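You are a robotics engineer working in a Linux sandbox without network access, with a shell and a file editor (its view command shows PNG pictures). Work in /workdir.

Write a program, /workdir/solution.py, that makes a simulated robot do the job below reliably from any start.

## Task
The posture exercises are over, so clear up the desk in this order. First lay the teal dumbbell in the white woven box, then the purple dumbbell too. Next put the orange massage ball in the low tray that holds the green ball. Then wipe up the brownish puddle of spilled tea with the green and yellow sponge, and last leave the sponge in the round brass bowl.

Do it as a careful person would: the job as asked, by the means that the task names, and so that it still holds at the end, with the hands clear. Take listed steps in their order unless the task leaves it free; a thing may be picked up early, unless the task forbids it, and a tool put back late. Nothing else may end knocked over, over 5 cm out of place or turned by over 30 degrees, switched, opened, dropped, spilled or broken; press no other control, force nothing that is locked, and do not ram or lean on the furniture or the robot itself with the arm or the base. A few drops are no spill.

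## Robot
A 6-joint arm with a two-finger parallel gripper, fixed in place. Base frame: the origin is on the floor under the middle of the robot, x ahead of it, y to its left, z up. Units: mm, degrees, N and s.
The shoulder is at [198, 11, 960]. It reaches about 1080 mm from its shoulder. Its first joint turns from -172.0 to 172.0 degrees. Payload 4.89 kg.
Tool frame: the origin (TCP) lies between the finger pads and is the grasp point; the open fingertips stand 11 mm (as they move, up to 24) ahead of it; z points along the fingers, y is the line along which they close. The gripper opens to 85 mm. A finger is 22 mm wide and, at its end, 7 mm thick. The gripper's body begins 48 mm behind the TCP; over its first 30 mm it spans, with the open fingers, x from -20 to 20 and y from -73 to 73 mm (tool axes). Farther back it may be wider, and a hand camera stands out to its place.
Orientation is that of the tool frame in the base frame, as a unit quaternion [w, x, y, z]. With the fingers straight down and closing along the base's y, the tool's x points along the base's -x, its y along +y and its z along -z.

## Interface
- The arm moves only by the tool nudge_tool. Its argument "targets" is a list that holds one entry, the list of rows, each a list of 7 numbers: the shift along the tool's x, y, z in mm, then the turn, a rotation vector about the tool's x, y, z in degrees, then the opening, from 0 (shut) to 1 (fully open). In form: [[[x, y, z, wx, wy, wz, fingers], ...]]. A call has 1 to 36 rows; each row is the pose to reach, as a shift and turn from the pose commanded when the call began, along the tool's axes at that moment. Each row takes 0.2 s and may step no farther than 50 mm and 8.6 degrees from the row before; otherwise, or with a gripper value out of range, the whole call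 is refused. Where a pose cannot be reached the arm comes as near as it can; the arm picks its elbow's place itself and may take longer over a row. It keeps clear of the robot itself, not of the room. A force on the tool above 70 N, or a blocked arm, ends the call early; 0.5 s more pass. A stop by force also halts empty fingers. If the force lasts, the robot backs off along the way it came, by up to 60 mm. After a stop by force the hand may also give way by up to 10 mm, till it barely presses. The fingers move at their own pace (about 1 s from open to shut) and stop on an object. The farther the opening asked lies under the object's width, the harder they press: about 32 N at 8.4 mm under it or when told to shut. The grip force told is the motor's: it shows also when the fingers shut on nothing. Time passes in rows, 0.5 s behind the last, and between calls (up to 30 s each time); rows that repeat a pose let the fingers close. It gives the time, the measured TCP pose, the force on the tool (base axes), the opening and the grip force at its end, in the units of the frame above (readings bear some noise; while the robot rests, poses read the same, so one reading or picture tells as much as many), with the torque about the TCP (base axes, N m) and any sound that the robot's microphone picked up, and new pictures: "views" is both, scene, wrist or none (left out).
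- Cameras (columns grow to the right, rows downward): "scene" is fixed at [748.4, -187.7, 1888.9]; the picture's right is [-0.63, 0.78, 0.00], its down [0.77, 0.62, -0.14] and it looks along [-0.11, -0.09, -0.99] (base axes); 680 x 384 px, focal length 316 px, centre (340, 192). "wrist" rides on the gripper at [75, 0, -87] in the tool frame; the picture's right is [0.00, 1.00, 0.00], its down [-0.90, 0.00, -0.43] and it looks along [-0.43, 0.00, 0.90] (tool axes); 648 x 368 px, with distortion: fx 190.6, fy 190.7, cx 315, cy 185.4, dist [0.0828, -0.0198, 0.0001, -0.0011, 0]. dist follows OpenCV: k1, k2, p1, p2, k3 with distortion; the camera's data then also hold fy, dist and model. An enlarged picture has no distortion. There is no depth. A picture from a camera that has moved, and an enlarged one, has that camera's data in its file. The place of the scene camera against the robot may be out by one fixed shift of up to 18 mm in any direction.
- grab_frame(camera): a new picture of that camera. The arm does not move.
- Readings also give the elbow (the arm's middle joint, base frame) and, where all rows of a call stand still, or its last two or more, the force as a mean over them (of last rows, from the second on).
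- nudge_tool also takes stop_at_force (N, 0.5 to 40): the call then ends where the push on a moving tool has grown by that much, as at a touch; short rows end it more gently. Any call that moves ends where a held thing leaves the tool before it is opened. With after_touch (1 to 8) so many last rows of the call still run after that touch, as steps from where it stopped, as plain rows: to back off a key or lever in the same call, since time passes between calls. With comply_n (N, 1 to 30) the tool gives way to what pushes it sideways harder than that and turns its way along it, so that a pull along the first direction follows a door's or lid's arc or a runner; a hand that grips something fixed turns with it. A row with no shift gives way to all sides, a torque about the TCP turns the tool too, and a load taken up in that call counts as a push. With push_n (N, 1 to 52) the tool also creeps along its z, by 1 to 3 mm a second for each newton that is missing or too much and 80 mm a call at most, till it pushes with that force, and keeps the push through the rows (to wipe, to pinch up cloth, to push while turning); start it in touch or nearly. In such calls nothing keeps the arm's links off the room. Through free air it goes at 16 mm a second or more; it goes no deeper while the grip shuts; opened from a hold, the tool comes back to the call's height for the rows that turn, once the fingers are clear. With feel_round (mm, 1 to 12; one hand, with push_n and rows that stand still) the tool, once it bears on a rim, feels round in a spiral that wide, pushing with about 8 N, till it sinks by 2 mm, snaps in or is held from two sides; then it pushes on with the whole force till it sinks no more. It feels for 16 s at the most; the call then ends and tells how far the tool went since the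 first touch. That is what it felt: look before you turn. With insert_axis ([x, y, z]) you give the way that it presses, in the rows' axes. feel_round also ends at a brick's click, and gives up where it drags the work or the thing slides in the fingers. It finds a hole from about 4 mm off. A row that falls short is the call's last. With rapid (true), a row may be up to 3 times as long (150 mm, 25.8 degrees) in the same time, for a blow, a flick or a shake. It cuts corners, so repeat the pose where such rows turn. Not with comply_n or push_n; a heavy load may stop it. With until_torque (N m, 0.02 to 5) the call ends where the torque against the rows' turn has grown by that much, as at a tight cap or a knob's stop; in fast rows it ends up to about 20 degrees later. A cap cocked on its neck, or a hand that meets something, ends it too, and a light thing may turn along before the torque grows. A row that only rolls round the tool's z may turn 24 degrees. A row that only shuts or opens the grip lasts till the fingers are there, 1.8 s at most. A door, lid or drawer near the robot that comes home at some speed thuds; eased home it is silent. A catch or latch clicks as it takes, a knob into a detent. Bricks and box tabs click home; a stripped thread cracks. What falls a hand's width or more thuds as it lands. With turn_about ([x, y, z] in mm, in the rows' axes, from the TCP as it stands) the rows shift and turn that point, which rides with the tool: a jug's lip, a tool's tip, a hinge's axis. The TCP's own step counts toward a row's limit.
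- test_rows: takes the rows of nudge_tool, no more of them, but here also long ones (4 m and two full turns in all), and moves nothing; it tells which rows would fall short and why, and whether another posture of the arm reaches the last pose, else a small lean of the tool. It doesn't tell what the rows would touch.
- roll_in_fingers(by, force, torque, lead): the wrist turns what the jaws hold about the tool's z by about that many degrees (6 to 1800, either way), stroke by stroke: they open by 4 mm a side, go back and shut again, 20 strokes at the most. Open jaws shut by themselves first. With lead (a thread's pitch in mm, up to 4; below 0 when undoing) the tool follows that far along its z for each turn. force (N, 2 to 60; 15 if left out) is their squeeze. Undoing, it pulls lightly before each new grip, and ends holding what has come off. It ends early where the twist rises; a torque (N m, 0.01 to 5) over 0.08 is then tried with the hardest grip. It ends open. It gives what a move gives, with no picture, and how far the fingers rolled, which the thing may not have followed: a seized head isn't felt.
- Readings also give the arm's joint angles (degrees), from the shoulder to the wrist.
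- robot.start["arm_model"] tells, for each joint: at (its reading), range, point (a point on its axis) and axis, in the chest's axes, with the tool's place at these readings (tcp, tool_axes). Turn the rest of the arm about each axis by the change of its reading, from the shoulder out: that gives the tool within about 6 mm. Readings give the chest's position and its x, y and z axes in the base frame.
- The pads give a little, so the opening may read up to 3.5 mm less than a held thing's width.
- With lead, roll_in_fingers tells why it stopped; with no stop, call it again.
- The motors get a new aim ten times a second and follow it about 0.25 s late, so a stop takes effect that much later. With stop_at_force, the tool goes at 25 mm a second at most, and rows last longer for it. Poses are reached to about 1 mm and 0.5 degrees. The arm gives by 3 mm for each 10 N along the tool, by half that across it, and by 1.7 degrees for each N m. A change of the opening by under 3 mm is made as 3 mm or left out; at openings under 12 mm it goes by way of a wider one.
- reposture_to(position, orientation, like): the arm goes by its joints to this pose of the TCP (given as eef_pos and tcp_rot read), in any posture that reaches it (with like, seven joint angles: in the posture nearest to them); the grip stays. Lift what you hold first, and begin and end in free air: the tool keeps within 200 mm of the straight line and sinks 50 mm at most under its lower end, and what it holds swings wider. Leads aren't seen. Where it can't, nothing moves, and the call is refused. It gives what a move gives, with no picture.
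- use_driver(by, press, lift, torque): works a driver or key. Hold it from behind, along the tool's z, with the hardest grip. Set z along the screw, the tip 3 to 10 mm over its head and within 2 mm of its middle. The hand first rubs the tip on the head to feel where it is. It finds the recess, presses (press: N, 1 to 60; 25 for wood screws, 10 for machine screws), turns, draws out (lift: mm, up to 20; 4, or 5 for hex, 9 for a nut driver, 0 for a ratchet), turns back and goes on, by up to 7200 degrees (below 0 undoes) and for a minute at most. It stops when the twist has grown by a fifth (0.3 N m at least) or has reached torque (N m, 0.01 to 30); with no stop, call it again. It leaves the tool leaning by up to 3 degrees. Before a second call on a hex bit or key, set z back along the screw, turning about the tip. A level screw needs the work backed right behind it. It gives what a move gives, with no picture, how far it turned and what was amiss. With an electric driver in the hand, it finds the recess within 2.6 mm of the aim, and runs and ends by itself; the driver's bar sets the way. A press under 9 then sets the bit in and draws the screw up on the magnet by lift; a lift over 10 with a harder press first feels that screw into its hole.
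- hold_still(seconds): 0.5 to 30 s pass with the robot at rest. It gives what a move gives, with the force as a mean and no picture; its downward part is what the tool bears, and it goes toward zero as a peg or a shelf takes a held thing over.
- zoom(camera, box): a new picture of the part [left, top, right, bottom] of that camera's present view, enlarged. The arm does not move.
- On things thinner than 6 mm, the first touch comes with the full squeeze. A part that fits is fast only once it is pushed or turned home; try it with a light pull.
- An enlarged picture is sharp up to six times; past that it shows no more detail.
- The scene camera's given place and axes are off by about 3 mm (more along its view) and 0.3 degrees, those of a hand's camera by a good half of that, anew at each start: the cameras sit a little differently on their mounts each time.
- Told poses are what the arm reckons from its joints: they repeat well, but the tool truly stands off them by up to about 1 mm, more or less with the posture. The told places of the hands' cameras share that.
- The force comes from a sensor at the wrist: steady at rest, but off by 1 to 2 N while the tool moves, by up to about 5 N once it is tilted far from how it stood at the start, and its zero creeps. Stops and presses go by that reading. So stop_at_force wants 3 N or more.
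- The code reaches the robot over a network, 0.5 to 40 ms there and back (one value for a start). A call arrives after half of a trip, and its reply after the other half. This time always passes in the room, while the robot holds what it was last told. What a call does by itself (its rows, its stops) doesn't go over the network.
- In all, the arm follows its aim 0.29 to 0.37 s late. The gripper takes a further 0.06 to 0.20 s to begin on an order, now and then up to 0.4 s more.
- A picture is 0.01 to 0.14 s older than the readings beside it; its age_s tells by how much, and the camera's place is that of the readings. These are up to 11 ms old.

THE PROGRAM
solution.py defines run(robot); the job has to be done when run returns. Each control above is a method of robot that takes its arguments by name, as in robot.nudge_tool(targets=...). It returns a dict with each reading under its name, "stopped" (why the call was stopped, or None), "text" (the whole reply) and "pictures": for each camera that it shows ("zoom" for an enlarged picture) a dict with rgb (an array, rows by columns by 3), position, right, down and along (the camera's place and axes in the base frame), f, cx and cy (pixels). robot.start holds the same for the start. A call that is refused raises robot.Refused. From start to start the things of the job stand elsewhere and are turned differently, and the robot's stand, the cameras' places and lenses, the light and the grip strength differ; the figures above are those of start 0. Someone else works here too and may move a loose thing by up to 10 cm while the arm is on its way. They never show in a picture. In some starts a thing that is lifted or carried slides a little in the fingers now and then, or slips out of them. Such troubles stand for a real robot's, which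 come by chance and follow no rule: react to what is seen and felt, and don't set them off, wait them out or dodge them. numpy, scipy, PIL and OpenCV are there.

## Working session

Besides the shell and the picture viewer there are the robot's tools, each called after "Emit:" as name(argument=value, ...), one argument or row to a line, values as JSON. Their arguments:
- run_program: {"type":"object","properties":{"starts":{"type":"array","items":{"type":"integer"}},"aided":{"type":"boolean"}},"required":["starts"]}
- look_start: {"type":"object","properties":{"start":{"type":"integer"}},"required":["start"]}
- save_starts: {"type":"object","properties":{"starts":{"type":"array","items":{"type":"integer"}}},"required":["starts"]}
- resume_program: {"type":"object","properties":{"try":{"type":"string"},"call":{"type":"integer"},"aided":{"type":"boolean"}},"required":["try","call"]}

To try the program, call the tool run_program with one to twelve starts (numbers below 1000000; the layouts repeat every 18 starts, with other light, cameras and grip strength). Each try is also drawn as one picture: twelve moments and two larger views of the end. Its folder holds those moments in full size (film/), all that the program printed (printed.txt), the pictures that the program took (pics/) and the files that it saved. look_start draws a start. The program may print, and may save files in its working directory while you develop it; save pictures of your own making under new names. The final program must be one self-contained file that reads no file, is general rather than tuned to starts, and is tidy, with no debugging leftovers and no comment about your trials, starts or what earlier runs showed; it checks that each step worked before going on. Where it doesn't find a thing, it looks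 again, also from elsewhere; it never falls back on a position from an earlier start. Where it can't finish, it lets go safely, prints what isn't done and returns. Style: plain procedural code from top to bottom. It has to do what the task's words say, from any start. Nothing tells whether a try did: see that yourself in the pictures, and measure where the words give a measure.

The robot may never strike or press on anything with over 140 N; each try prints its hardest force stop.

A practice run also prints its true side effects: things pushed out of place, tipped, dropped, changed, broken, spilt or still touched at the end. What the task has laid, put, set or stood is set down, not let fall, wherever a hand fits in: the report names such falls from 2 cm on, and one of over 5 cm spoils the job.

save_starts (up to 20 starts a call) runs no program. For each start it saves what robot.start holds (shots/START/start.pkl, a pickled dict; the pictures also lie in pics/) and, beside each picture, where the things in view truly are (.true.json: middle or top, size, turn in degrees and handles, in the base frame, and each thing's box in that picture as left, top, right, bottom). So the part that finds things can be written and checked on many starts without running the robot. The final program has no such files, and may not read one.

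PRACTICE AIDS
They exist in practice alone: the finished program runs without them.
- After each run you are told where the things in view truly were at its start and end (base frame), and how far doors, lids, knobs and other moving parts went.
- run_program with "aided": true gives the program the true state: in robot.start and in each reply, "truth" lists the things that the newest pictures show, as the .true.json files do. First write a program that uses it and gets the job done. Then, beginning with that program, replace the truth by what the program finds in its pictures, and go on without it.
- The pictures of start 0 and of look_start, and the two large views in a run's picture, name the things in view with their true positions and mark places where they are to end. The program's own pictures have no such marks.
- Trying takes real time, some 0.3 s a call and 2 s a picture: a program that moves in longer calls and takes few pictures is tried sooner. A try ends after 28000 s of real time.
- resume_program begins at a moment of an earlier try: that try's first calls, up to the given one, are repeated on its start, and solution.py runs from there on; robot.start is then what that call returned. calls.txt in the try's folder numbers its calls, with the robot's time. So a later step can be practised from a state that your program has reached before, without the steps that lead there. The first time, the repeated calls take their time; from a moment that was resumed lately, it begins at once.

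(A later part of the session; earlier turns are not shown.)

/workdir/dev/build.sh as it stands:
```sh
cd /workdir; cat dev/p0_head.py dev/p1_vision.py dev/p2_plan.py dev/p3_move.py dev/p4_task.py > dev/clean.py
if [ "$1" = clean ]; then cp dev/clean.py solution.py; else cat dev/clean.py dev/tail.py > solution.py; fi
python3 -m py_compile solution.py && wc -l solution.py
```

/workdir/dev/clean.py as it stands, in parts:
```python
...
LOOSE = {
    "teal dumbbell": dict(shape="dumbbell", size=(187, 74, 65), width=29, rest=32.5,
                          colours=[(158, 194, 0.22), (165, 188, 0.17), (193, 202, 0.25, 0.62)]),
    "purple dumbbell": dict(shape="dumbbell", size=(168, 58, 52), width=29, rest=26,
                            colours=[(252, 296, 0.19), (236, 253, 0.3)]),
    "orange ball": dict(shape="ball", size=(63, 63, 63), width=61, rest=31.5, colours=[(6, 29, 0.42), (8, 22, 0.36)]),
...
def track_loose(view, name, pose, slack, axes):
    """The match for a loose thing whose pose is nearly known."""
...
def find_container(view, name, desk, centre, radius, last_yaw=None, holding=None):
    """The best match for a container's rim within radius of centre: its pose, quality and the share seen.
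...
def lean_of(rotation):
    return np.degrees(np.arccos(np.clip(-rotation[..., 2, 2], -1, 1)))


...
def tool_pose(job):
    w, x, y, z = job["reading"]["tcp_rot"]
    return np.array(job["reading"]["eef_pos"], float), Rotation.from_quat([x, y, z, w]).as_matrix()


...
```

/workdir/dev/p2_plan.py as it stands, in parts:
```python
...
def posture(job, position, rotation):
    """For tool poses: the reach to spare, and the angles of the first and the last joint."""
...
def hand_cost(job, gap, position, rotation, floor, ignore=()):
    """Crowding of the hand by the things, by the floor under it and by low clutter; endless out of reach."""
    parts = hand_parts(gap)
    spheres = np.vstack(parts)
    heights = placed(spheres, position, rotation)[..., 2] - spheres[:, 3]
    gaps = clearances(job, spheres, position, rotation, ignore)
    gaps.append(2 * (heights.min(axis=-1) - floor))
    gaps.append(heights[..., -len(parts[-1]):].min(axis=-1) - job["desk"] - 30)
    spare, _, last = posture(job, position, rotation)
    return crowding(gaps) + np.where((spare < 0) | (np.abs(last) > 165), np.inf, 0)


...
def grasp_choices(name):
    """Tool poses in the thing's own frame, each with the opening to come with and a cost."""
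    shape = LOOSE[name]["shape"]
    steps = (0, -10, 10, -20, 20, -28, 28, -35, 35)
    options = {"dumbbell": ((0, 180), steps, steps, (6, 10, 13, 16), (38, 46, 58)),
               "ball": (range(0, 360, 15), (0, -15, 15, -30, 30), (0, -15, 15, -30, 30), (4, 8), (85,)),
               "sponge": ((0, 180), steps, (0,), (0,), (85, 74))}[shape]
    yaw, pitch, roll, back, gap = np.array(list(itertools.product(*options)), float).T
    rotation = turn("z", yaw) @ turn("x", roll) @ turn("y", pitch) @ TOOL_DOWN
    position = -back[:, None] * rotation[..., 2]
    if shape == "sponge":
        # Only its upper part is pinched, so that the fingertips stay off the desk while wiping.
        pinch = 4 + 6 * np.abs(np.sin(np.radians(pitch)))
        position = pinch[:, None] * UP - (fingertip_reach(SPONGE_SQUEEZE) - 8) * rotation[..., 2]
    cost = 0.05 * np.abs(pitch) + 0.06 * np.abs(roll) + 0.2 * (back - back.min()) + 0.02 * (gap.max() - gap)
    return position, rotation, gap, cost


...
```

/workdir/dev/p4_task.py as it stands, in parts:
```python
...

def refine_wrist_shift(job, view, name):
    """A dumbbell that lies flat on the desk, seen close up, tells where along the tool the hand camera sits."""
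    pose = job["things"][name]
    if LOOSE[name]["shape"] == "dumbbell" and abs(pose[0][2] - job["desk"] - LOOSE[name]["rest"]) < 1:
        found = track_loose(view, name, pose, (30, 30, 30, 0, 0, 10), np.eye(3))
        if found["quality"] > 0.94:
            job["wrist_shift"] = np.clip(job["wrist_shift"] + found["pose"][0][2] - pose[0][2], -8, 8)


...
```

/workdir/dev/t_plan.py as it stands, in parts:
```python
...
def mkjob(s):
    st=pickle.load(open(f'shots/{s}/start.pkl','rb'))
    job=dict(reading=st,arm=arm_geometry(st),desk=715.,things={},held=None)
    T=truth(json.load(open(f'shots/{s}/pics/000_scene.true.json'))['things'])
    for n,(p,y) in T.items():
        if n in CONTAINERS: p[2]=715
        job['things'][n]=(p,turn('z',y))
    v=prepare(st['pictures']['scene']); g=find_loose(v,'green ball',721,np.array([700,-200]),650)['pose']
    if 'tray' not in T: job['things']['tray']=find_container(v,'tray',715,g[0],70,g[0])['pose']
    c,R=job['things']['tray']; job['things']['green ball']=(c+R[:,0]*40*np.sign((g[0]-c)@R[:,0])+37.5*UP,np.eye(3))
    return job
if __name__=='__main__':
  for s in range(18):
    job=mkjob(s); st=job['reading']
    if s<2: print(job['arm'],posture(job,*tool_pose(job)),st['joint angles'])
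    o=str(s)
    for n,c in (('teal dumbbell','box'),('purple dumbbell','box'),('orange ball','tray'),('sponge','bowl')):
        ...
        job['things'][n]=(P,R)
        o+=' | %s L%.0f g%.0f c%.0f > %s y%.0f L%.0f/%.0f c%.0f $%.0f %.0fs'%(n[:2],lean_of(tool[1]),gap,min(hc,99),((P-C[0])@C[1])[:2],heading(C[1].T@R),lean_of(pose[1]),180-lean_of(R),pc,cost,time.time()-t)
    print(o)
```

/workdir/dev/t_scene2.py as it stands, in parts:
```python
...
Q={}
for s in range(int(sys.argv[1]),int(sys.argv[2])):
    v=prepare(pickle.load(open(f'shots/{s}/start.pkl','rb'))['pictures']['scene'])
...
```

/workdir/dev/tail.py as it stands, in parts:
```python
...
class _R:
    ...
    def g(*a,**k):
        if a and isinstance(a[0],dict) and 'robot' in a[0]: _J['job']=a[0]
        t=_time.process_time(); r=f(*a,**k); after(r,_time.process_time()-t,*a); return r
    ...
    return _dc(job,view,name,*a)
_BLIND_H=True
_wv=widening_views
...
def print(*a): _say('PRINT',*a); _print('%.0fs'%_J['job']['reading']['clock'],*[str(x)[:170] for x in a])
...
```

```bash
cd /workdir && sed -i 's/^_BLIND_H=True/_BLIND_H=False/' dev/tail.py && python3 - <<'E'
p='dev/t_plan.py'; s=open(p).read()
s=s.replace("find_container(v,'tray',715,g[0],70,g[0])","find_container(v,'tray',715,g[0],70,None,g[0])").replace("np.array([700,-200]),650","np.array([700,-200,0]),650")
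s=s.replace("' | %s L%.0f g%.0f","' | %s b%.0f L%.0f g%.0f").replace("%(n[:2],lean_of","%(n[:2],-g[0]@g[1][:,2],lean_of").replace("for s in range(18):","for s in range(int(sys.argv[1]),int(sys.argv[2])):").replace("    if s<2: print(job['arm'],posture(job,*tool_pose(job)),st['joint angles'])\n","")
open(p,'w').write(s)
E
sh dev/build.sh; nproc; (python3 dev/t_plan.py 0 6 > dev/o1.txt 2>&1 & python3 dev/t_plan.py 6 12 > dev/o2.txt 2>&1 & python3 dev/t_plan.py 12 18 > dev/o3.txt 2>&1 & wait); cat dev/o1.txt dev/o2.txt dev/o3.txt | cut -d'|' -f1-4
python3 - <<'E'
p='dev/p2_plan.py'; s=open(p).read()
s=s.replace("steps, steps, (6, 10, 13, 16), (38, 46, 58))","steps, steps, (0, 3, 6, 9, 12, 15), (38, 46, 58))")
s=s.replace("(0, -15, 15, -30, 30), (4, 8), (85,))","(0, -15, 15, -30, 30), (0, 4, 8), (85,))")
s=s.replace("""    cost = 0.05 * np.abs(pitch) + 0.06 * np.abs(roll) + 0.2 * (back - back.min()) + 0.02 * (gap.max() - gap)
""","""    # The deeper a thing sits between the pads, the farther it can slide before it is lost.
    cost = 0.05 * np.abs(pitch) + 0.06 * np.abs(roll) + 0.4 * back + 0.02 * (gap.max() - gap)
""")
s=s.replace("gaps.append(2 * (heights.min(axis=-1) - floor))","gaps.append(3.5 * (heights.min(axis=-1) - floor))")
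open(p,'w').write(s)
E
sh dev/build.sh; (python3 dev/t_plan.py 0 6 > dev/o1.txt 2>&1 & python3 dev/t_plan.py 6 12 > dev/o2.txt 2>&1 & python3 dev/t_plan.py 12 18 > dev/o3.txt 2>&1 & wait); cat dev/o1.txt dev/o2.txt dev/o3.txt | cut -d'|' -f1-4
```

```text
1602 solution.py
2
0 | te b6 L10 g58 c37 > [-50.  -0.] y90 L10/0 c16 $1 2s | pu b13 L20 g58 c19 > [60. -0.] y75 L10/10 c17 $2 3s | or b4 L0 g85 c47 > [-36.   0.] y45 L0/0 c11 $2 1s 
1 | te b6 L10 g58 c46 > [-50.  -0.] y90 L10/0 c16 $2 4s | pu b6 L10 g58 c12 > [40. -8.] y-90 L10/0 c18 $2 3s | or b4 L0 g85 c63 > [-36.   0.] y45 L0/0 c11 $2 0s 
2 | te b6 L10 g58 c36 > [-50.   0.] y90 L10/0 c16 $1 1s | pu b6 L0 g58 c11 > [30.  8.] y90 L0/0 c14 $1 1s | or b4 L0 g85 c42 > [-36.   0.] y-135 L0/0 c11 $2 0s 
3 | te b6 L10 g58 c21 > [-50.   0.] y90 L10/0 c16 $1 2s | pu b6 L0 g58 c20 > [30.  8.] y-90 L0/0 c14 $1 2s | or b4 L0 g85 c18 > [-36.   0.] y45 L0/0 c11 $2 0s 
4 | te b6 L10 g58 c34 > [50. -0.] y90 L10/0 c16 $1 1s | pu b13 L20 g58 c18 > [-30.  -8.] y90 L10/10 c14 $2 4s | or b4 L0 g85 c86 > [-36.   0.] y45 L0/0 c11 $2 0s 
5 | te b6 L10 g58 c62 > [-50.   0.] y-90 L10/0 c16 $1 1s | pu b6 L0 g58 c25 > [30.  8.] y90 L0/0 c14 $1 1s | or b4 L0 g85 c62 > [36. -0.] y-135 L0/0 c11 $2 0s 
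6 | te b6 L10 g58 c15 > [-50.   0.] y90 L10/0 c16 $1 2s | pu b6 L0 g58 c11 > [30.  8.] y90 L0/0 c14 $1 2s | or b4 L0 g85 c56 > [-36.  -0.] y-135 L0/0 c11 $2 1s 
7 | te b6 L10 g58 c32 > [-50.   0.] y-90 L10/0 c16 $1 2s | pu b6 L0 g58 c11 > [30.  8.] y90 L0/0 c14 $1 1s | or b4 L0 g85 c53 > [-36.   0.] y-135 L0/0 c11 $2 0s 
8 | te b6 L10 g58 c27 > [-50.   0.] y-90 L10/0 c16 $1 2s | pu b10 L10 g58 c15 > [60. -0.] y-105 L10/0 c16 $1 2s | or b4 L0 g85 c67 > [-36.   0.] y45 L0/0 c11 $2 0s 
9 | te b6 L10 g58 c59 > [-50.   0.] y-90 L10/0 c16 $1 2s | pu b6 L0 g58 c11 > [30.  8.] y90 L0/0 c14 $1 2s | or b4 L0 g85 c89 > [-36.   0.] y45 L0/0 c11 $2 1s 
10 | te b6 L10 g58 c43 > [50.  0.] y90 L10/0 c16 $2 3s | pu b10 L22 g58 c99 > [-50.  -0.] y75 L22/0 c14 $4 5s | or b4 L0 g85 c43 > [-36.  -0.] y-135 L0/0 c11 $2 0s 
11 | te b6 L10 g58 c60 > [-50.   0.] y90 L10/0 c16 $1 1s | pu b6 L0 g58 c16 > [30.  8.] y90 L0/0 c14 $1 1s | or b4 L0 g85 c39 > [-36.  -0.] y135 L0/0 c11 $2 0s 
12 | te b6 L10 g58 c36 > [-50.   0.] y-90 L10/0 c16 $1 2s | pu b6 L0 g58 c11 > [30.  8.] y90 L0/0 c14 $1 2s | or b4 L0 g85 c53 > [-36.   0.] y45 L0/0 c11 $3 0s 
13 | te b6 L10 g58 c36 > [-50.  -0.] y90 L10/0 c16 $1 2s | pu b6 L10 g58 c70 > [40. -8.] y90 L10/0 c18 $2 3s | or b4 L0 g85 c74 > [-36.   0.] y45 L0/0 c11 $2 0s 
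14 | te b6 L10 g58 c50 > [-50.   0.] y-90 L10/0 c16 $1 2s | pu b6 L0 g58 c34 > [30. -8.] y-90 L0/0 c14 $2 2s | or b4 L0 g85 c23 > [-36.   0.] y45 L0/0 c11 $2 0s 
15 | te b6 L10 g58 c40 > [-50.   0.] y90 L10/0 c16 $1 3s | pu b6 L0 g58 c29 > [30.  8.] y-90 L0/0 c14 $1 1s | or b4 L0 g85 c44 > [-36.   0.] y-45 L0/0 c11 $2 0s 
16 | te b6 L10 g58 c32 > [-50.   0.] y-90 L10/0 c16 $1 3s | pu b6 L0 g58 c19 > [30.  8.] y-90 L0/0 c14 $1 2s | or b4 L0 g85 c70 > [-36.  -0.] y-135 L0/0 c11 $2 0s 
17 | te b6 L10 g58 c24 > [-50.   0.] y90 L10/0 c16 $1 2s | pu b6 L0 g58 c18 > [30.  8.] y-90 L0/0 c14 $1 2s | or b4 L0 g85 c59 > [-36.  -0.] y-135 L0/0 c11 $2 1s 
1603 solution.py
0 | te b0 L10 g58 c33 > [-50.  -0.] y90 L10/0 c16 $1 3s | pu b9 L20 g58 c17 > [60. -0.] y75 L10/10 c16 $2 4s | or b0 L0 g85 c46 > [-36.   0.] y45 L0/0 c10 $4 1s 
1 | te b0 L10 g58 c43 > [-50.   0.] y-90 L10/0 c17 $2 3s | pu b3 L10 g58 c12 > [40. -8.] y-90 L10/0 c18 $2 3s | or b0 L0 g85 c63 > [-36.   0.] y45 L0/0 c10 $4 1s 
2 | te b0 L10 g58 c32 > [-50.   0.] y90 L10/0 c16 $1 2s | pu b3 L0 g58 c11 > [30.  8.] y90 L0/0 c14 $1 2s | or b0 L0 g85 c42 > [-36.   0.] y-135 L0/0 c10 $4 1s 
3 | te b0 L10 g58 c21 > [-50.   0.] y90 L10/0 c16 $1 2s | pu b3 L0 g58 c20 > [30.  8.] y-90 L0/0 c14 $1 3s | or b0 L0 g85 c18 > [-36.   0.] y45 L0/0 c10 $4 1s 
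4 | te b0 L10 g58 c31 > [50. -0.] y90 L10/0 c16 $1 2s | pu b9 L20 g58 c16 > [-40.  -8.] y90 L10/10 c16 $2 3s | or b0 L0 g85 c86 > [-36.   0.] y45 L0/0 c10 $4 1s 
5 | te b0 L10 g58 c60 > [-50.   0.] y-90 L10/0 c16 $1 1s | pu b3 L0 g58 c25 > [30.  8.] y90 L0/0 c14 $1 1s | or b0 L0 g85 c61 > [36. -0.] y-135 L0/0 c10 $4 0s 
6 | te b0 L14 g58 c20 > [-60.   0.] y90 L14/0 c16 $1 3s | pu b3 L0 g58 c11 > [20.  8.] y90 L0/0 c14 $1 2s | or b0 L0 g85 c56 > [-36.  -0.] y-135 L0/0 c10 $4 1s 
7 | te b0 L10 g58 c29 > [-50.   0.] y-90 L10/0 c16 $1 3s | pu b3 L0 g58 c11 > [30.  8.] y90 L0/0 c14 $1 2s | or b0 L0 g85 c53 > [-36.   0.] y-135 L0/0 c10 $4 1s 
8 | te b0 L10 g58 c23 > [-50.   0.] y-90 L10/0 c16 $1 2s | pu b6 L10 g58 c15 > [60. -0.] y-105 L10/0 c15 $1 2s | or b0 L0 g85 c64 > [-36.   0.] y45 L0/0 c10 $4 1s 
9 | te b0 L10 g58 c57 > [-50.   0.] y-90 L10/0 c16 $1 2s | pu b3 L0 g58 c11 > [30.  8.] y90 L0/0 c14 $1 2s | or b0 L0 g85 c86 > [-36.   0.] y45 L0/0 c10 $4 0s 
10 | te b0 L10 g58 c40 > [50.  0.] y90 L10/0 c16 $2 2s | pu b9 L22 g58 c99 > [-50.  -0.] y75 L22/0 c14 $4 5s | or b0 L0 g85 c43 > [-36.  -0.] y-135 L0/0 c10 $4 1s 
11 | te b0 L10 g58 c57 > [-50.   0.] y90 L10/0 c16 $1 2s | pu b3 L0 g58 c16 > [30.  8.] y90 L0/0 c14 $1 1s | or b0 L0 g85 c38 > [-36.  -0.] y135 L0/0 c10 $4 0s 
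12 | te b0 L10 g58 c32 > [-50.   0.] y-90 L10/0 c17 $1 2s | pu b3 L0 g58 c11 > [30.  8.] y90 L0/0 c14 $1 2s | or b0 L0 g85 c53 > [-36.   0.] y45 L0/0 c10 $4 1s 
13 | te b0 L10 g58 c35 > [-50.  -0.] y90 L10/0 c16 $1 2s | pu b3 L10 g58 c70 > [40. -8.] y90 L10/0 c18 $2 2s | or b0 L0 g85 c74 > [-36.   0.] y45 L0/0 c10 $4 0s 
14 | te b0 L10 g58 c46 > [-50.   0.] y-90 L10/0 c16 $1 2s | pu b3 L0 g58 c34 > [30. -8.] y-90 L0/0 c14 $2 2s | or b0 L0 g85 c22 > [-36.   0.] y45 L0/0 c10 $4 1s 
15 | te b0 L10 g58 c36 > [-50.   0.] y90 L10/0 c16 $1 2s | pu b3 L0 g58 c29 > [30.  8.] y-90 L0/0 c14 $1 2s | or b0 L0 g85 c44 > [-36.   0.] y-45 L0/0 c10 $4 1s 
16 | te b0 L10 g58 c29 > [-50.   0.] y-90 L10/0 c16 $1 3s | pu b3 L0 g58 c19 > [30.  8.] y-90 L0/0 c14 $1 2s | or b0 L0 g85 c70 > [-36.  -0.] y-135 L0/0 c10 $4 1s 
17 | te b0 L10 g58 c24 > [-50.   0.] y90 L10/0 c16 $1 3s | pu b3 L0 g58 c18 > [30.  8.] y-90 L0/0 c14 $1 2s | or b0 L0 g85 c57 > [-36.  -0.] y-135 L0/0 c10 $4 0s 
```

```bash
cd /workdir && python3 - <<'E'
p='dev/p4_task.py'; s=open(p).read()
old=s[s.index('def refine_wrist_shift'):s.index('        found = track_loose(view, name, pose, (30, 30, 30')]
new='''def refine_wrist_shift(job, view, name):
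    """A dumbbell that lies flat on the desk, seen close up from above, tells where along the tool the camera sits."""
    pose = job["things"][name]
    flat = LOOSE[name]["shape"] == "dumbbell" and abs(pose[0][2] - job["desk"] - LOOSE[name]["rest"]) < 1
    if flat and lean_of(tool_pose(job)[1]) < 25:
'''
s=s.replace(old,new)
open(p,'w').write(s)
E
sh dev/build.sh
```

```text
1604 solution.py
```

Emit:
run_program(
  starts=[4,262,2027,50,47,45,227,2,19,43,2026,18],
  aided=true,
)

```text
start 4: the program ran to its end; ended at 270 s after 147 calls; force stops 0; side effects: none; picture: runs/036_start4/film.png
truly, at the start (base frame, mm): dumbbell middle [675.0, -153.0, 748.0], turned 170.0 degrees; woven box middle [666.0, -485.0, 782.0], turned 85.0 degrees; dumbbell middle [632.0, -270.0, 741.0], turned -174.0 degrees; massage ball middle [750.0, 25.0, 746.0], turned 46.0 degrees; ball tray top [910.0, -70.0, 721.0], turned -90.0 degrees; sponge middle [579.0, -15.0, 731.0]; medium metal bowl middle [891.0, 204.0, 748.0], turned 127.0 degrees
truly, at the end (base frame, mm): dumbbell middle [669.0, -433.0, 756.0], turned 175.0 degrees; woven box middle [666.0, -485.0, 782.0], turned 85.0 degrees; dumbbell middle [670.0, -521.0, 749.0], turned 175.0 degrees; massage ball middle [909.0, -35.0, 752.0], turned 13.0 degrees; ball tray top [910.0, -70.0, 721.0], turned -90.0 degrees; sponge middle [892.0, 204.0, 746.0]; medium metal bowl middle [891.0, 204.0, 748.0], turned 127.0 degrees
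truly, parts that move: timer dial turns from 0 (shut) to 270 (open) degrees: 0 at the start, 0 to 0 on the way, 0 at the end; start key slides from 0 (shut) to 2 (open) mm: -0 at the start, -0 to -0 on the way, -0 at the end
268s Done.

start 262: the program ran to its end; ended at 286 s after 148 calls; force stops 0; side effects: none; picture: runs/036_start262/film.png
truly, at the start (base frame, mm): dumbbell middle [660.0, -250.0, 748.0], turned 0.0 degrees; woven box middle [675.0, -726.0, 782.0], turned 89.0 degrees; dumbbell middle [683.0, -353.0, 741.0], turned 9.0 degrees; massage ball middle [698.0, -82.0, 746.0], turned 94.0 degrees; ball tray top [887.0, -188.0, 721.0], turned 111.0 degrees; sponge middle [587.0, -94.0, 731.0]; medium metal bowl middle [864.0, 75.0, 748.0], turned 1.0 degrees
truly, at the end (base frame, mm): dumbbell middle [674.0, -674.0, 756.0], turned 179.0 degrees; woven box middle [675.0, -726.0, 782.0], turned 89.0 degrees; dumbbell middle [672.0, -776.0, 749.0], turned -17.0 degrees; massage ball middle [901.0, -221.0, 752.0], turned 147.0 degrees; ball tray top [887.0, -188.0, 721.0], turned 111.0 degrees; sponge middle [866.0, 75.0, 746.0]; medium metal bowl middle [864.0, 75.0, 748.0], turned 1.0 degrees
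truly, parts that move: timer dial turns from 0 (shut) to 270 (open) degrees: 0 at the start, 0 to 0 on the way, 0 at the end; start key slides from 0 (shut) to 2 (open) mm: -0 at the start, -0 to -0 on the way, -0 at the end; left pedal turns from 0 (shut) to 360 (open) degrees: -0 at the start, -0 to -0 on the way, -0 at the end
285s Done.

start 2027: the program ran to its end; ended at 267 s after 147 calls; force stops 0; side effects: none; picture: runs/036_start2027/film.png
truly, at the start (base frame, mm): dumbbell middle [660.0, -200.0, 748.0], turned 0.0 degrees; woven box middle [670.0, -550.0, 782.0], turned -90.0 degrees; dumbbell middle [631.0, -317.0, 741.0], turned -25.0 degrees; massage ball middle [750.0, -70.0, 746.0], turned -90.0 degrees; ball tray top [882.0, -54.0, 721.0], turned -111.0 degrees; sponge middle [650.0, -40.0, 731.0]; medium metal bowl middle [841.0, 169.0, 748.0], turned 10.0 degrees
truly, at the end (base frame, mm): dumbbell middle [671.0, -497.0, 756.0], turned 0.0 degrees; woven box middle [670.0, -550.0, 782.0], turned -90.0 degrees; dumbbell middle [677.0, -598.0, 749.0], turned -14.0 degrees; massage ball middle [895.0, -19.0, 752.0], turned -141.0 degrees; ball tray top [882.0, -54.0, 721.0], turned -112.0 degrees; sponge middle [842.0, 170.0, 746.0]; medium metal bowl middle [841.0, 169.0, 748.0], turned 10.0 degrees
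truly, parts that move: timer dial turns from 0 (shut) to 270 (open) degrees: 0 at the start, 0 to 0 on the way, 0 at the end; start key slides from 0 (shut) to 2 (open) mm: -0 at the start, -0 to -0 on the way, -0 at the end
265s Done.

start 50: the program ran to its end; ended at 293 s after 148 calls; force stops 0; side effects: none; picture: runs/036_start50/film.png
truly, at the start (base frame, mm): dumbbell middle [713.0, -189.0, 748.0], turned 166.0 degrees; woven box middle [701.0, -598.0, 782.0], turned -96.0 degrees; dumbbell middle [736.0, -347.0, 741.0], turned 8.0 degrees; massage ball middle [806.0, 6.0, 746.0], turned -86.0 degrees; ball tray top [918.0, -148.0, 721.0], turned -87.0 degrees; sponge middle [712.0, -49.0, 731.0]; medium metal bowl middle [861.0, 159.0, 748.0], turned 96.0 degrees
truly, at the end (base frame, mm): dumbbell middle [707.0, -546.0, 756.0], turned 175.0 degrees; woven box middle [701.0, -598.0, 782.0], turned -96.0 degrees; dumbbell middle [697.0, -627.0, 749.0], turned 175.0 degrees; massage ball middle [916.0, -109.0, 752.0], turned -145.0 degrees; ball tray top [918.0, -148.0, 721.0], turned -87.0 degrees; sponge middle [862.0, 156.0, 747.0]; medium metal bowl middle [861.0, 159.0, 748.0], turned 97.0 degrees
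truly, parts that move: timer dial turns from 0 (shut) to 270 (open) degrees: 0 at the start, 0 to 0 on the way, 0 at the end; start key slides from 0 (shut) to 2 (open) mm: -0 at the start, -0 to -0 on the way, -0 at the end; left pedal turns from 0 (shut) to 360 (open) degrees: -0 at the start, -0 to -0 on the way, -0 at the end
292s Done.

start 47: the program ran to its end; ended at 274 s after 145 calls; force stops 0; side effects: none; picture: runs/036_start47/film.png
truly, at the start (base frame, mm): dumbbell middle [660.0, -200.0, 748.0], turned 0.0 degrees; woven box middle [670.0, -550.0, 782.0], turned -90.0 degrees; dumbbell middle [631.0, -317.0, 741.0], turned -25.0 degrees; massage ball middle [750.0, -70.0, 746.0], turned -90.0 degrees; ball tray top [882.0, -54.0, 721.0], turned -112.0 degrees; sponge middle [650.0, -40.0, 731.0]; medium metal bowl middle [841.0, 169.0, 748.0], turned 10.0 degrees
truly, at the end (base frame, mm): dumbbell middle [671.0, -498.0, 756.0], turned 0.0 degrees; woven box middle [670.0, -550.0, 782.0], turned -90.0 degrees; dumbbell middle [678.0, -600.0, 749.0], turned -15.0 degrees; massage ball middle [893.0, -20.0, 752.0], turned -47.0 degrees; ball tray top [882.0, -54.0, 721.0], turned -112.0 degrees; sponge middle [842.0, 166.0, 746.0]; medium metal bowl middle [841.0, 169.0, 748.0], turned 10.0 degrees
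truly, parts that move: timer dial turns from 0 (shut) to 270 (open) degrees: 0 at the start, 0 to 0 on the way, 0 at the end; start key slides from 0 (shut) to 2 (open) mm: -0 at the start, -0 to -0 on the way, -0 at the end; left pedal turns from 0 (shut) to 360 (open) degrees: -0 at the start, -0 to -0 on the way, -0 at the end
272s Done.

start 45: the program ran to its end; ended at 275 s after 148 calls; force stops 0; side effects: none; picture: runs/036_start45/film.png
truly, at the start (base frame, mm): dumbbell middle [694.0, -173.0, 748.0], turned 174.0 degrees; woven box middle [670.0, -550.0, 782.0], turned -90.0 degrees; dumbbell middle [660.0, -320.0, 741.0], turned 0.0 degrees; massage ball middle [737.0, -34.0, 746.0], turned -126.0 degrees; ball tray top [910.0, -120.0, 721.0], turned -90.0 degrees; sponge middle [577.0, -48.0, 731.0]; medium metal bowl middle [879.0, 156.0, 748.0], turned 55.0 degrees
truly, at the end (base frame, mm): dumbbell middle [670.0, -498.0, 756.0], turned 180.0 degrees; woven box middle [670.0, -550.0, 782.0], turned -90.0 degrees; dumbbell middle [677.0, -588.0, 749.0], turned 0.0 degrees; massage ball middle [909.0, -84.0, 752.0], turned -172.0 degrees; ball tray top [910.0, -120.0, 721.0], turned -90.0 degrees; sponge middle [881.0, 154.0, 746.0]; medium metal bowl middle [879.0, 156.0, 748.0], turned 55.0 degrees
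truly, parts that move: timer dial turns from 0 (shut) to 270 (open) degrees: 0 at the start, 0 to 0 on the way, 0 at the end; start key slides from 0 (shut) to 2 (open) mm: -0 at the start, -0 to -0 on the way, -0 at the end
274s Done.

start 227: the program ran to its end; ended at 299 s after 160 calls; force stops 0; side effects: none; picture: runs/036_start227/film.png
truly, at the start (base frame, mm): dumbbell middle [660.0, -200.0, 748.0], turned 0.0 degrees; woven box middle [670.0, -550.0, 782.0], turned -90.0 degrees; dumbbell middle [631.0, -317.0, 741.0], turned -25.0 degrees; massage ball middle [750.0, -70.0, 746.0], turned -90.0 degrees; ball tray top [882.0, -54.0, 721.0], turned -111.0 degrees; sponge middle [650.0, -40.0, 731.0]; medium metal bowl middle [841.0, 169.0, 748.0], turned 10.0 degrees
truly, at the end (base frame, mm): dumbbell middle [671.0, -499.0, 756.0], turned -1.0 degrees; woven box middle [670.0, -550.0, 782.0], turned -90.0 degrees; dumbbell middle [678.0, -601.0, 749.0], turned 15.0 degrees; massage ball middle [893.0, -21.0, 752.0], turned -165.0 degrees; ball tray top [882.0, -54.0, 721.0], turned -112.0 degrees; sponge middle [842.0, 165.0, 746.0]; medium metal bowl middle [841.0, 169.0, 748.0], turned 10.0 degrees
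truly, parts that move: timer dial turns from 0 (shut) to 270 (open) degrees: 0 at the start, 0 to 0 on the way, 0 at the end; start key slides from 0 (shut) to 2 (open) mm: -0 at the start, -0 to -0 on the way, -0 at the end
64s lay the purple dumbbell in the box: stopped in row 5: the held thing left the tool; the commanded pose is now the measured one
298s Done.

start 2: the program ran to its end; ended at 279 s after 142 calls; force stops 0; side effects: none; picture: runs/036_start2/film.png
truly, at the start (base frame, mm): dumbbell middle [623.0, -209.0, 748.0], turned -12.0 degrees; woven box middle [670.0, -550.0, 782.0], turned -90.0 degrees; dumbbell middle [660.0, -320.0, 741.0], turned 0.0 degrees; massage ball middle [781.0, -73.0, 746.0], turned 84.0 degrees; ball tray top [910.0, -127.0, 721.0], turned 94.0 degrees; sponge middle [631.0, -73.0, 731.0]; medium metal bowl middle [837.0, 117.0, 748.0], turned 177.0 degrees
truly, at the end (base frame, mm): dumbbell middle [670.0, -498.0, 756.0], turned 0.0 degrees; woven box middle [670.0, -550.0, 782.0], turned -90.0 degrees; dumbbell middle [678.0, -587.0, 749.0], turned 0.0 degrees; massage ball middle [910.0, -160.0, 752.0], turned 149.0 degrees; ball tray top [910.0, -127.0, 721.0], turned 94.0 degrees; sponge middle [840.0, 117.0, 747.0]; medium metal bowl middle [837.0, 117.0, 748.0], turned 177.0 degrees
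truly, parts that move: timer dial turns from 0 (shut) to 270 (open) degrees: 0 at the start, 0 to 0 on the way, 0 at the end; start key slides from 0 (shut) to 2 (open) mm: -0 at the start, -0 to -0 on the way, -0 at the end
277s Done.

start 19: the program ran to its end; ended at 307 s after 160 calls; force stops 0; side effects: none; picture: runs/036_start19/film.png
truly, at the start (base frame, mm): dumbbell middle [667.0, -224.0, 748.0], turned -172.0 degrees; woven box middle [720.0, -600.0, 782.0], turned -90.0 degrees; dumbbell middle [750.0, -369.0, 741.0], turned 3.0 degrees; massage ball middle [801.0, -68.0, 746.0], turned -56.0 degrees; ball tray top [922.0, -198.0, 721.0], turned -89.0 degrees; sponge middle [645.0, -87.0, 731.0]; medium metal bowl middle [982.0, 89.0, 748.0], turned -2.0 degrees
truly, at the end (base frame, mm): dumbbell middle [720.0, -553.0, 756.0], turned 180.0 degrees; woven box middle [720.0, -599.0, 782.0], turned -90.0 degrees; dumbbell middle [727.0, -638.0, 749.0], turned 0.0 degrees; massage ball middle [919.0, -166.0, 752.0], turned -92.0 degrees; ball tray top [922.0, -198.0, 721.0], turned -89.0 degrees; sponge middle [984.0, 87.0, 747.0]; medium metal bowl middle [982.0, 89.0, 748.0], turned -2.0 degrees
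truly, parts that move: timer dial turns from 0 (shut) to 270 (open) degrees: 0 at the start, 0 to 0 on the way, 0 at the end; start key slides from 0 (shut) to 2 (open) mm: -0 at the start, -0 to -0 on the way, -0 at the end
305s Done.

start 43: the program ran to its end; ended at 335 s after 176 calls; force stops 0; side effects: none; picture: runs/036_start43/film.png
truly, at the start (base frame, mm): dumbbell middle [699.0, -211.0, 748.0], turned 168.0 degrees; woven box middle [670.0, -550.0, 782.0], turned -90.0 degrees; dumbbell middle [660.0, -320.0, 741.0], turned 0.0 degrees; massage ball middle [777.0, -103.0, 746.0], turned 100.0 degrees; ball tray top [902.0, -74.0, 721.0], turned 94.0 degrees; sponge middle [650.0, -26.0, 731.0]; medium metal bowl middle [925.0, 170.0, 748.0], turned 107.0 degrees
truly, at the end (base frame, mm): dumbbell middle [670.0, -499.0, 756.0], turned 180.0 degrees; woven box middle [670.0, -550.0, 782.0], turned -90.0 degrees; dumbbell middle [677.0, -579.0, 749.0], turned 0.0 degrees; massage ball middle [903.0, -108.0, 752.0], turned 151.0 degrees; ball tray top [902.0, -74.0, 721.0], turned 94.0 degrees; sponge middle [927.0, 167.0, 747.0]; medium metal bowl middle [925.0, 170.0, 748.0], turned 107.0 degrees
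truly, parts that move: timer dial turns from 0 (shut) to 270 (open) degrees: 0 at the start, 0 to 0 on the way, 0 at the end; start key slides from 0 (shut) to 2 (open) mm: -0 at the start, -0 to -0 on the way, -0 at the end
66s lay the purple dumbbell in the box: stopped in row 5: the held thing left the tool; the commanded pose is now the measured one
94s lay the purple dumbbell in the box: stopped in row 5: the held thing left the tool; the commanded pose is now the measured one
333s Done.

start 2026: the program ran to its end; ended at 281 s after 141 calls; force stops 0; side effects: none; picture: runs/036_start2026/film.png
truly, at the start (base frame, mm): dumbbell middle [660.0, -250.0, 748.0], turned 0.0 degrees; woven box middle [675.0, -726.0, 782.0], turned 89.0 degrees; dumbbell middle [683.0, -353.0, 741.0], turned 9.0 degrees; massage ball middle [698.0, -82.0, 746.0], turned 94.0 degrees; ball tray top [887.0, -188.0, 721.0], turned 111.0 degrees; sponge middle [587.0, -94.0, 731.0]; medium metal bowl middle [864.0, 75.0, 748.0], turned 1.0 degrees
truly, at the end (base frame, mm): dumbbell middle [674.0, -675.0, 756.0], turned 179.0 degrees; woven box middle [675.0, -726.0, 782.0], turned 89.0 degrees; dumbbell middle [685.0, -783.0, 749.0], turned -16.0 degrees; massage ball middle [898.0, -219.0, 752.0], turned -123.0 degrees; ball tray top [887.0, -188.0, 721.0], turned 111.0 degrees; sponge middle [865.0, 76.0, 746.0]; medium metal bowl middle [864.0, 75.0, 748.0], turned 1.0 degrees
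truly, parts that move: timer dial turns from 0 (shut) to 270 (open) degrees: 0 at the start, 0 to 0 on the way, 0 at the end; start key slides from 0 (shut) to 2 (open) mm: -0 at the start, -0 to -0 on the way, -0 at the end
279s Done.

start 18: the program ran to its end; ended at 275 s after 143 calls; force stops 0; side effects: none; picture: runs/036_start18/film.png
truly, at the start (base frame, mm): dumbbell middle [673.0, -210.0, 748.0], turned 10.0 degrees; woven box middle [669.0, -585.0, 782.0], turned -86.0 degrees; dumbbell middle [702.0, -370.0, 741.0], turned -9.0 degrees; massage ball middle [776.0, -96.0, 746.0], turned 72.0 degrees; ball tray top [905.0, -188.0, 721.0], turned -85.0 degrees; sponge middle [636.0, -99.0, 731.0]; medium metal bowl middle [859.0, 85.0, 748.0], turned 33.0 degrees
truly, at the end (base frame, mm): dumbbell middle [664.0, -536.0, 756.0], turned 4.0 degrees; woven box middle [669.0, -585.0, 782.0], turned -86.0 degrees; dumbbell middle [673.0, -642.0, 749.0], turned -11.0 degrees; massage ball middle [900.0, -153.0, 752.0], turned 41.0 degrees; ball tray top [905.0, -188.0, 721.0], turned -85.0 degrees; sponge middle [860.0, 83.0, 747.0]; medium metal bowl middle [859.0, 85.0, 748.0], turned 33.0 degrees
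truly, parts that move: timer dial turns from 0 (shut) to 270 (open) degrees: 0 at the start, 0 to 0 on the way, 0 at the end; start key slides from 0 (shut) to 2 (open) mm: -0 at the start, -0 to -0 on the way, -0 at the end
274s Done.
```

```bash
cd /workdir && cat > dev/t_grips.py <<'E'
import glob,re,sys
for f in sorted(glob.glob(sys.argv[1]+'/log.txt')):
    o=f.split('/')[1]+':'
    for l in open(f):
        if m:=re.search(r'plan grasp (\w+) \w+ at \[(.*?)\] lean (\d+)',l): plan='%s z%s L%s'%(m[1][:2],m[2].split()[2],m[3])
        if m:=re.search(r'fingers 0 ([\d.]+) ([\d.]+) F \[(.*?)\]',l): o+='\n   %s gap %s grip %s Fz %s |'%(plan,m[1],m[2],m[3].split()[2])
        if m:=re.search(r'held (?:teal|purple|orange) \w+ in tool \[(.*?)\]',l): o+=' '+m[1].split()[2]
        if m:=re.search(r'touch (\w+) .*dz (\S+)',l): o+=' (%s %s)'%(m[1][0],m[2])
        if 'STOP' in l and 'as much' not in l: o+=' LOST '+re.search(r'\[(.*?)\]',l)[1]
    print(o)
E
python3 dev/t_grips.py 'runs/036_*'; sed -n 36,80p runs/036_start43/log.txt | grep -vE 'loose (green|orange|sponge)|cont (bowl|tray)' | cut -c1-200
```

```text
036_start18:
   te z747.5 L10 gap 28.4 grip 32.6 Fz 3.1 | 0.9 1.7 (T -0.4)
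   pu z749.5 L20 gap 28.8 grip 32.7 Fz -0.8 | 9.4 10.4 (T 1.3)
   or z746.5 L0 gap 57.6 grip 32.6 Fz 0.3 | 5.7 5.1 (T -6.1) (T -8.3)
036_start19:
   te z759.8 L35 gap 28.8 grip 29.8 Fz -1.2 | 14.9 15.2 15.5 15.1 16.3 (T 3.5)
   pu z746.9 L10 gap 28.5 grip 29.6 Fz -0.6 | 8.8 10.1 (T 1.6)
   or z746.5 L0 gap 57.9 grip 28.4 Fz 0.5 | 4.2 3.7 (T -5.3) (T -7.7)
036_start2:
   te z747.5 L10 gap 28.4 grip 41.7 Fz 3.5 | 1.7 2.5 (T -0.7)
   pu z746.9 L10 gap 28.4 grip 42.1 Fz 1.6 | 10.2 11.7 (T 2.3)
   or z746.5 L0 gap 57.2 grip 36.6 Fz -0.1 | 2.9 3.8 (T -3.4) (T -7.7)
036_start2026:
   te z747.5 L10 gap 28.3 grip 26.7 Fz 1.5 | -0.9 0.4 (T 1.3)
   pu z749.3 L22 gap 28.9 grip 26.3 Fz 1.1 | 1.1 8.9 (T 7.9)
   or z746.5 L0 gap 58.0 grip 25.5 Fz 1.1 | 1.9 2.3 (T -2.6) (T -10.6)
036_start2027:
   te z747.5 L10 gap 28.4 grip 29.9 Fz -0.2 | 6.4 9.4 (F 154.9) 10.5 10.6 (T -0.2)
   pu z744. L0 gap 28.4 grip 29.8 Fz 1.2 | 7.4 8.6 (T 6.5)
   or z746.5 L0 gap 58.0 grip 28.4 Fz -0.5 | 2.9 2.6 (T -4.0) (T -7.6)
036_start227:
   te z747.5 L10 gap 28.5 grip 20.0 Fz 0.1 | 1.3 0.3 (T -0.8)
   pu z744. L0 gap 28.8 grip 19.6 Fz 1.6 | LOST 629.9, -317.1, 834.7
   pu z744. L0 gap 28.5 grip 19.9 Fz 0.1 | -0.4 1.7 (T -2.2)
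   or z746.5 L0 gap 58.9 grip 19.2 Fz 0.0 | 2.7 1.9 (T -3.2) (T -9.2)
036_start262:
   te z747.5 L10 gap 28.4 grip 27.2 Fz -1.2 | 5.8 6.8 (T 0.1)
   pu z749.3 L22 gap 28.8 grip 26.9 Fz 1.7 | 5.9 8.8 (T 3.0)
   or z746.5 L0 gap 58.0 grip 26.6 Fz -0.1 | 3.2 3.2 (T -4.1) (T -12.3)
036_start4:
   te z747.5 L10 gap 28.3 grip 24.0 Fz 2.1 | -0.4 0. (T 0.6)
   pu z749.5 L20 gap 28.8 grip 23.7 Fz 1.9 | 7.3 8.3 (T 4.6)
   or z746.5 L0 gap 58.5 grip 21.6 Fz -0.4 | 2.5 7. (T 1.9) (T -9.7)
036_start43:
   te z747.5 L10 gap 28.4 grip 37.9 Fz 1.6 | 0.2 0.2 (T -0.0)
   pu z744. L0 gap 28.8 grip 37.5 Fz -0.4 | LOST 656.5, -320.3, 834.9
   pu z744. L0 gap 28.8 grip 37.6 Fz 0.0 | LOST 655.1, -233.5, 834.2
   pu z744. L0 gap 28.8 grip 37.6 Fz 2.5 | 1.5 1.3 (T 3.7)
   or z746.5 L0 gap 57.6 grip 34.1 Fz -0.2 | 2.9 3.5 (T -3.8) (T -10.5)
036_start45:
   te z747.5 L10 gap 28.3 grip 22.0 Fz 0.0 | 7.5 14.9 (F 33.5) 14.3 18.5 (T 2.7)
   pu z746.9 L10 gap 28.9 grip 22.5 Fz 1.3 | 3.6 5.8 (T 3.3)
   or z746.5 L0 gap 58.3 grip 21.0 Fz -0.8 | 2.4 1.6 (T -2.9) (T -8.7)
036_start47:
   te z747.5 L10 gap 28.3 grip 23.4 Fz 0.0 | -0.3 0.4 (T 0.6)
   pu z744. L0 gap 28.3 grip 23.7 Fz 0.3 | 0.2 2.6 (T -4.2)
   or z746.5 L0 gap 58.5 grip 22.2 Fz 0.3 | 3.3 3.1 (T -4.1) (T -5.4)
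036_start50:
   te z747.5 L10 gap 28.3 grip 34.5 Fz 3.0 | 12.5 12.9 (T 0.4)
   pu z744. L0 gap 28.3 grip 34.7 Fz 0.3 | 6.6 9.6 (T 9.7)
   or z746.5 L0 gap 57.7 grip 32.1 Fz 1.0 | 7.5 12.7 (T 1.2) (T -10.2)
 50.7 #25  loose teal dumbbell q 0.97 s 0.92 [ 666.5 -498.9  756. ] err [-3.5  0.1  0. ] -0.0 tilt 0 
 50.7 == lay the teal dumbbell in the box None
 50.7 plan grasp purple dumbbell at [ 655.6 -320.4  744. ] lean 0 j6 -40 spare 245 58.0 0.9s
 54.2 #27  loose teal dumbbell q 0.78 s 0.91 [ 668.1 -499.2  756. ] err [-1.9 -0.2  0. ] -0.4 tilt 0 
 54.2 #27  loose purple dumbbell q 0.95 s 0.90 [ 656.5 -319.8  741. ] err [-3.5  0.2  0. ] 0.4 tilt 0 
 54.2 plan grasp purple dumbbell at [ 656.5 -319.8  744. ] lean 0 j6 -40 spare 245 58.0 0.9s
 57.1 #29  track purple dumbbell q 0.96 [0.  0.1 0. ] err [-3.5  0.3  0. ] 0.3 tilt 0
 57.1 #29  track purple dumbbell q 0.97 [ 0.1  0.1 -0.8] err [-3.4  0.3 -0.8] 0.3 tilt 0
 57.1 wrist 1.0
 60.7 #31  track purple dumbbell q 0.98 [ 0.6 -0.2  0. ] err [-2.9  0.   0. ] 0.4 tilt 0
 63.0 #32 fingers 0 28.8 37.5 F [-0.5, 0.6, -0.4] [657.0, -320.2, 744.7]
 64.9 #34 STOP stopped in row 5: the held thing left the tool; the commanded pose is now the measured one [656.5, -320.3, 834.9] F [0.2, 0.6, -0.6] gap 0.0 8.3
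 66.5 PRINT lay the purple dumbbell in the box: stopped in row 5: the held thing left the tool; the commanded pose is now the measured one
 74.8 #38  cont box q 0.81 s 1.00 [ 665.  -547.6  715. ] err [-5.   2.4] -0.1 tilt 0
 74.8 #38  loose teal dumbbell q 0.87 s 1.02 [ 666.9 -497.2  756. ] err [-3.1  1.8  0. ] -0.3 tilt 0 
 74.8 #38  loose purple dumbbell q 0.81 s 1.02 [ 655.6 -232.   741. ] err [-2.4  1.   0. ] 0.2 tilt 180 
 74.8 plan grasp purple dumbbell at [ 655.6 -232.   744. ] lean 0 j6 -34 spare 283 58.0 1.0s
 81.5 #41  loose teal dumbbell -
 81.5 #41  loose purple dumbbell q 0.97 s 0.90 [ 655.1 -233.   741. ] err [-2.9  0.   0. ] 0.6 tilt 180 
 81.5 plan grasp purple dumbbell at [ 655.1 -233.   744. ] lean 0 j6 -34 spare 283 58.0 0.9s
 84.5 #43  track purple dumbbell q 0.98 [-0.2 -0.2  0. ] err [-3.1 -0.2  0. ] 0.5 tilt 180
 84.5 #43  track purple dumbbell q 0.97 [-0.2 -0.2  0.2] err [-3.2 -0.2  0.2] 0.5 tilt 180
 84.5 wrist 1.2
 88.2 #45  track purple dumbbell q 0.98 [ 0.3 -0.2  0. ] err [-2.6 -0.1  0. ] 0.7 tilt 180
 90.6 #46 fingers 0 28.8 37.6 F [0.8, -2.3, 0.0] [655.4, -233.1, 744.0]
 92.5 #48 STOP stopped in row 5: the held thing left the tool; the commanded pose is now the measured one [655.1, -233.5, 834.2] F [0.0, 0.6, -0.6] gap 0.0 15.2
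 93.7 PRINT lay the purple dumbbell in the box: stopped in row 5: the held thing left the tool; the commanded pose is now the measured one
102.0 #52  cont box q 0.81 s 1.00 [ 665.  -547.5  715. ] err [-5.   2.5] -0.1 tilt 0
102.0 #52  loose teal dumbbell q 0.88 s 1.01 [ 667.5 -497.2  756. ] err [-2.5  1.8  0. ] -0.2 tilt 0 
102.0 #52  loose purple dumbbell q 0.81 s 1.03 [ 657.4 -228.7  741. ] err [-2.6  1.3  0. ] -0.3 tilt 180 
102.0 plan grasp purple dumbbell at [ 657.4 -228.7  744. ] lean 0 j6 -28 spare 283 58.0 1.0s
```

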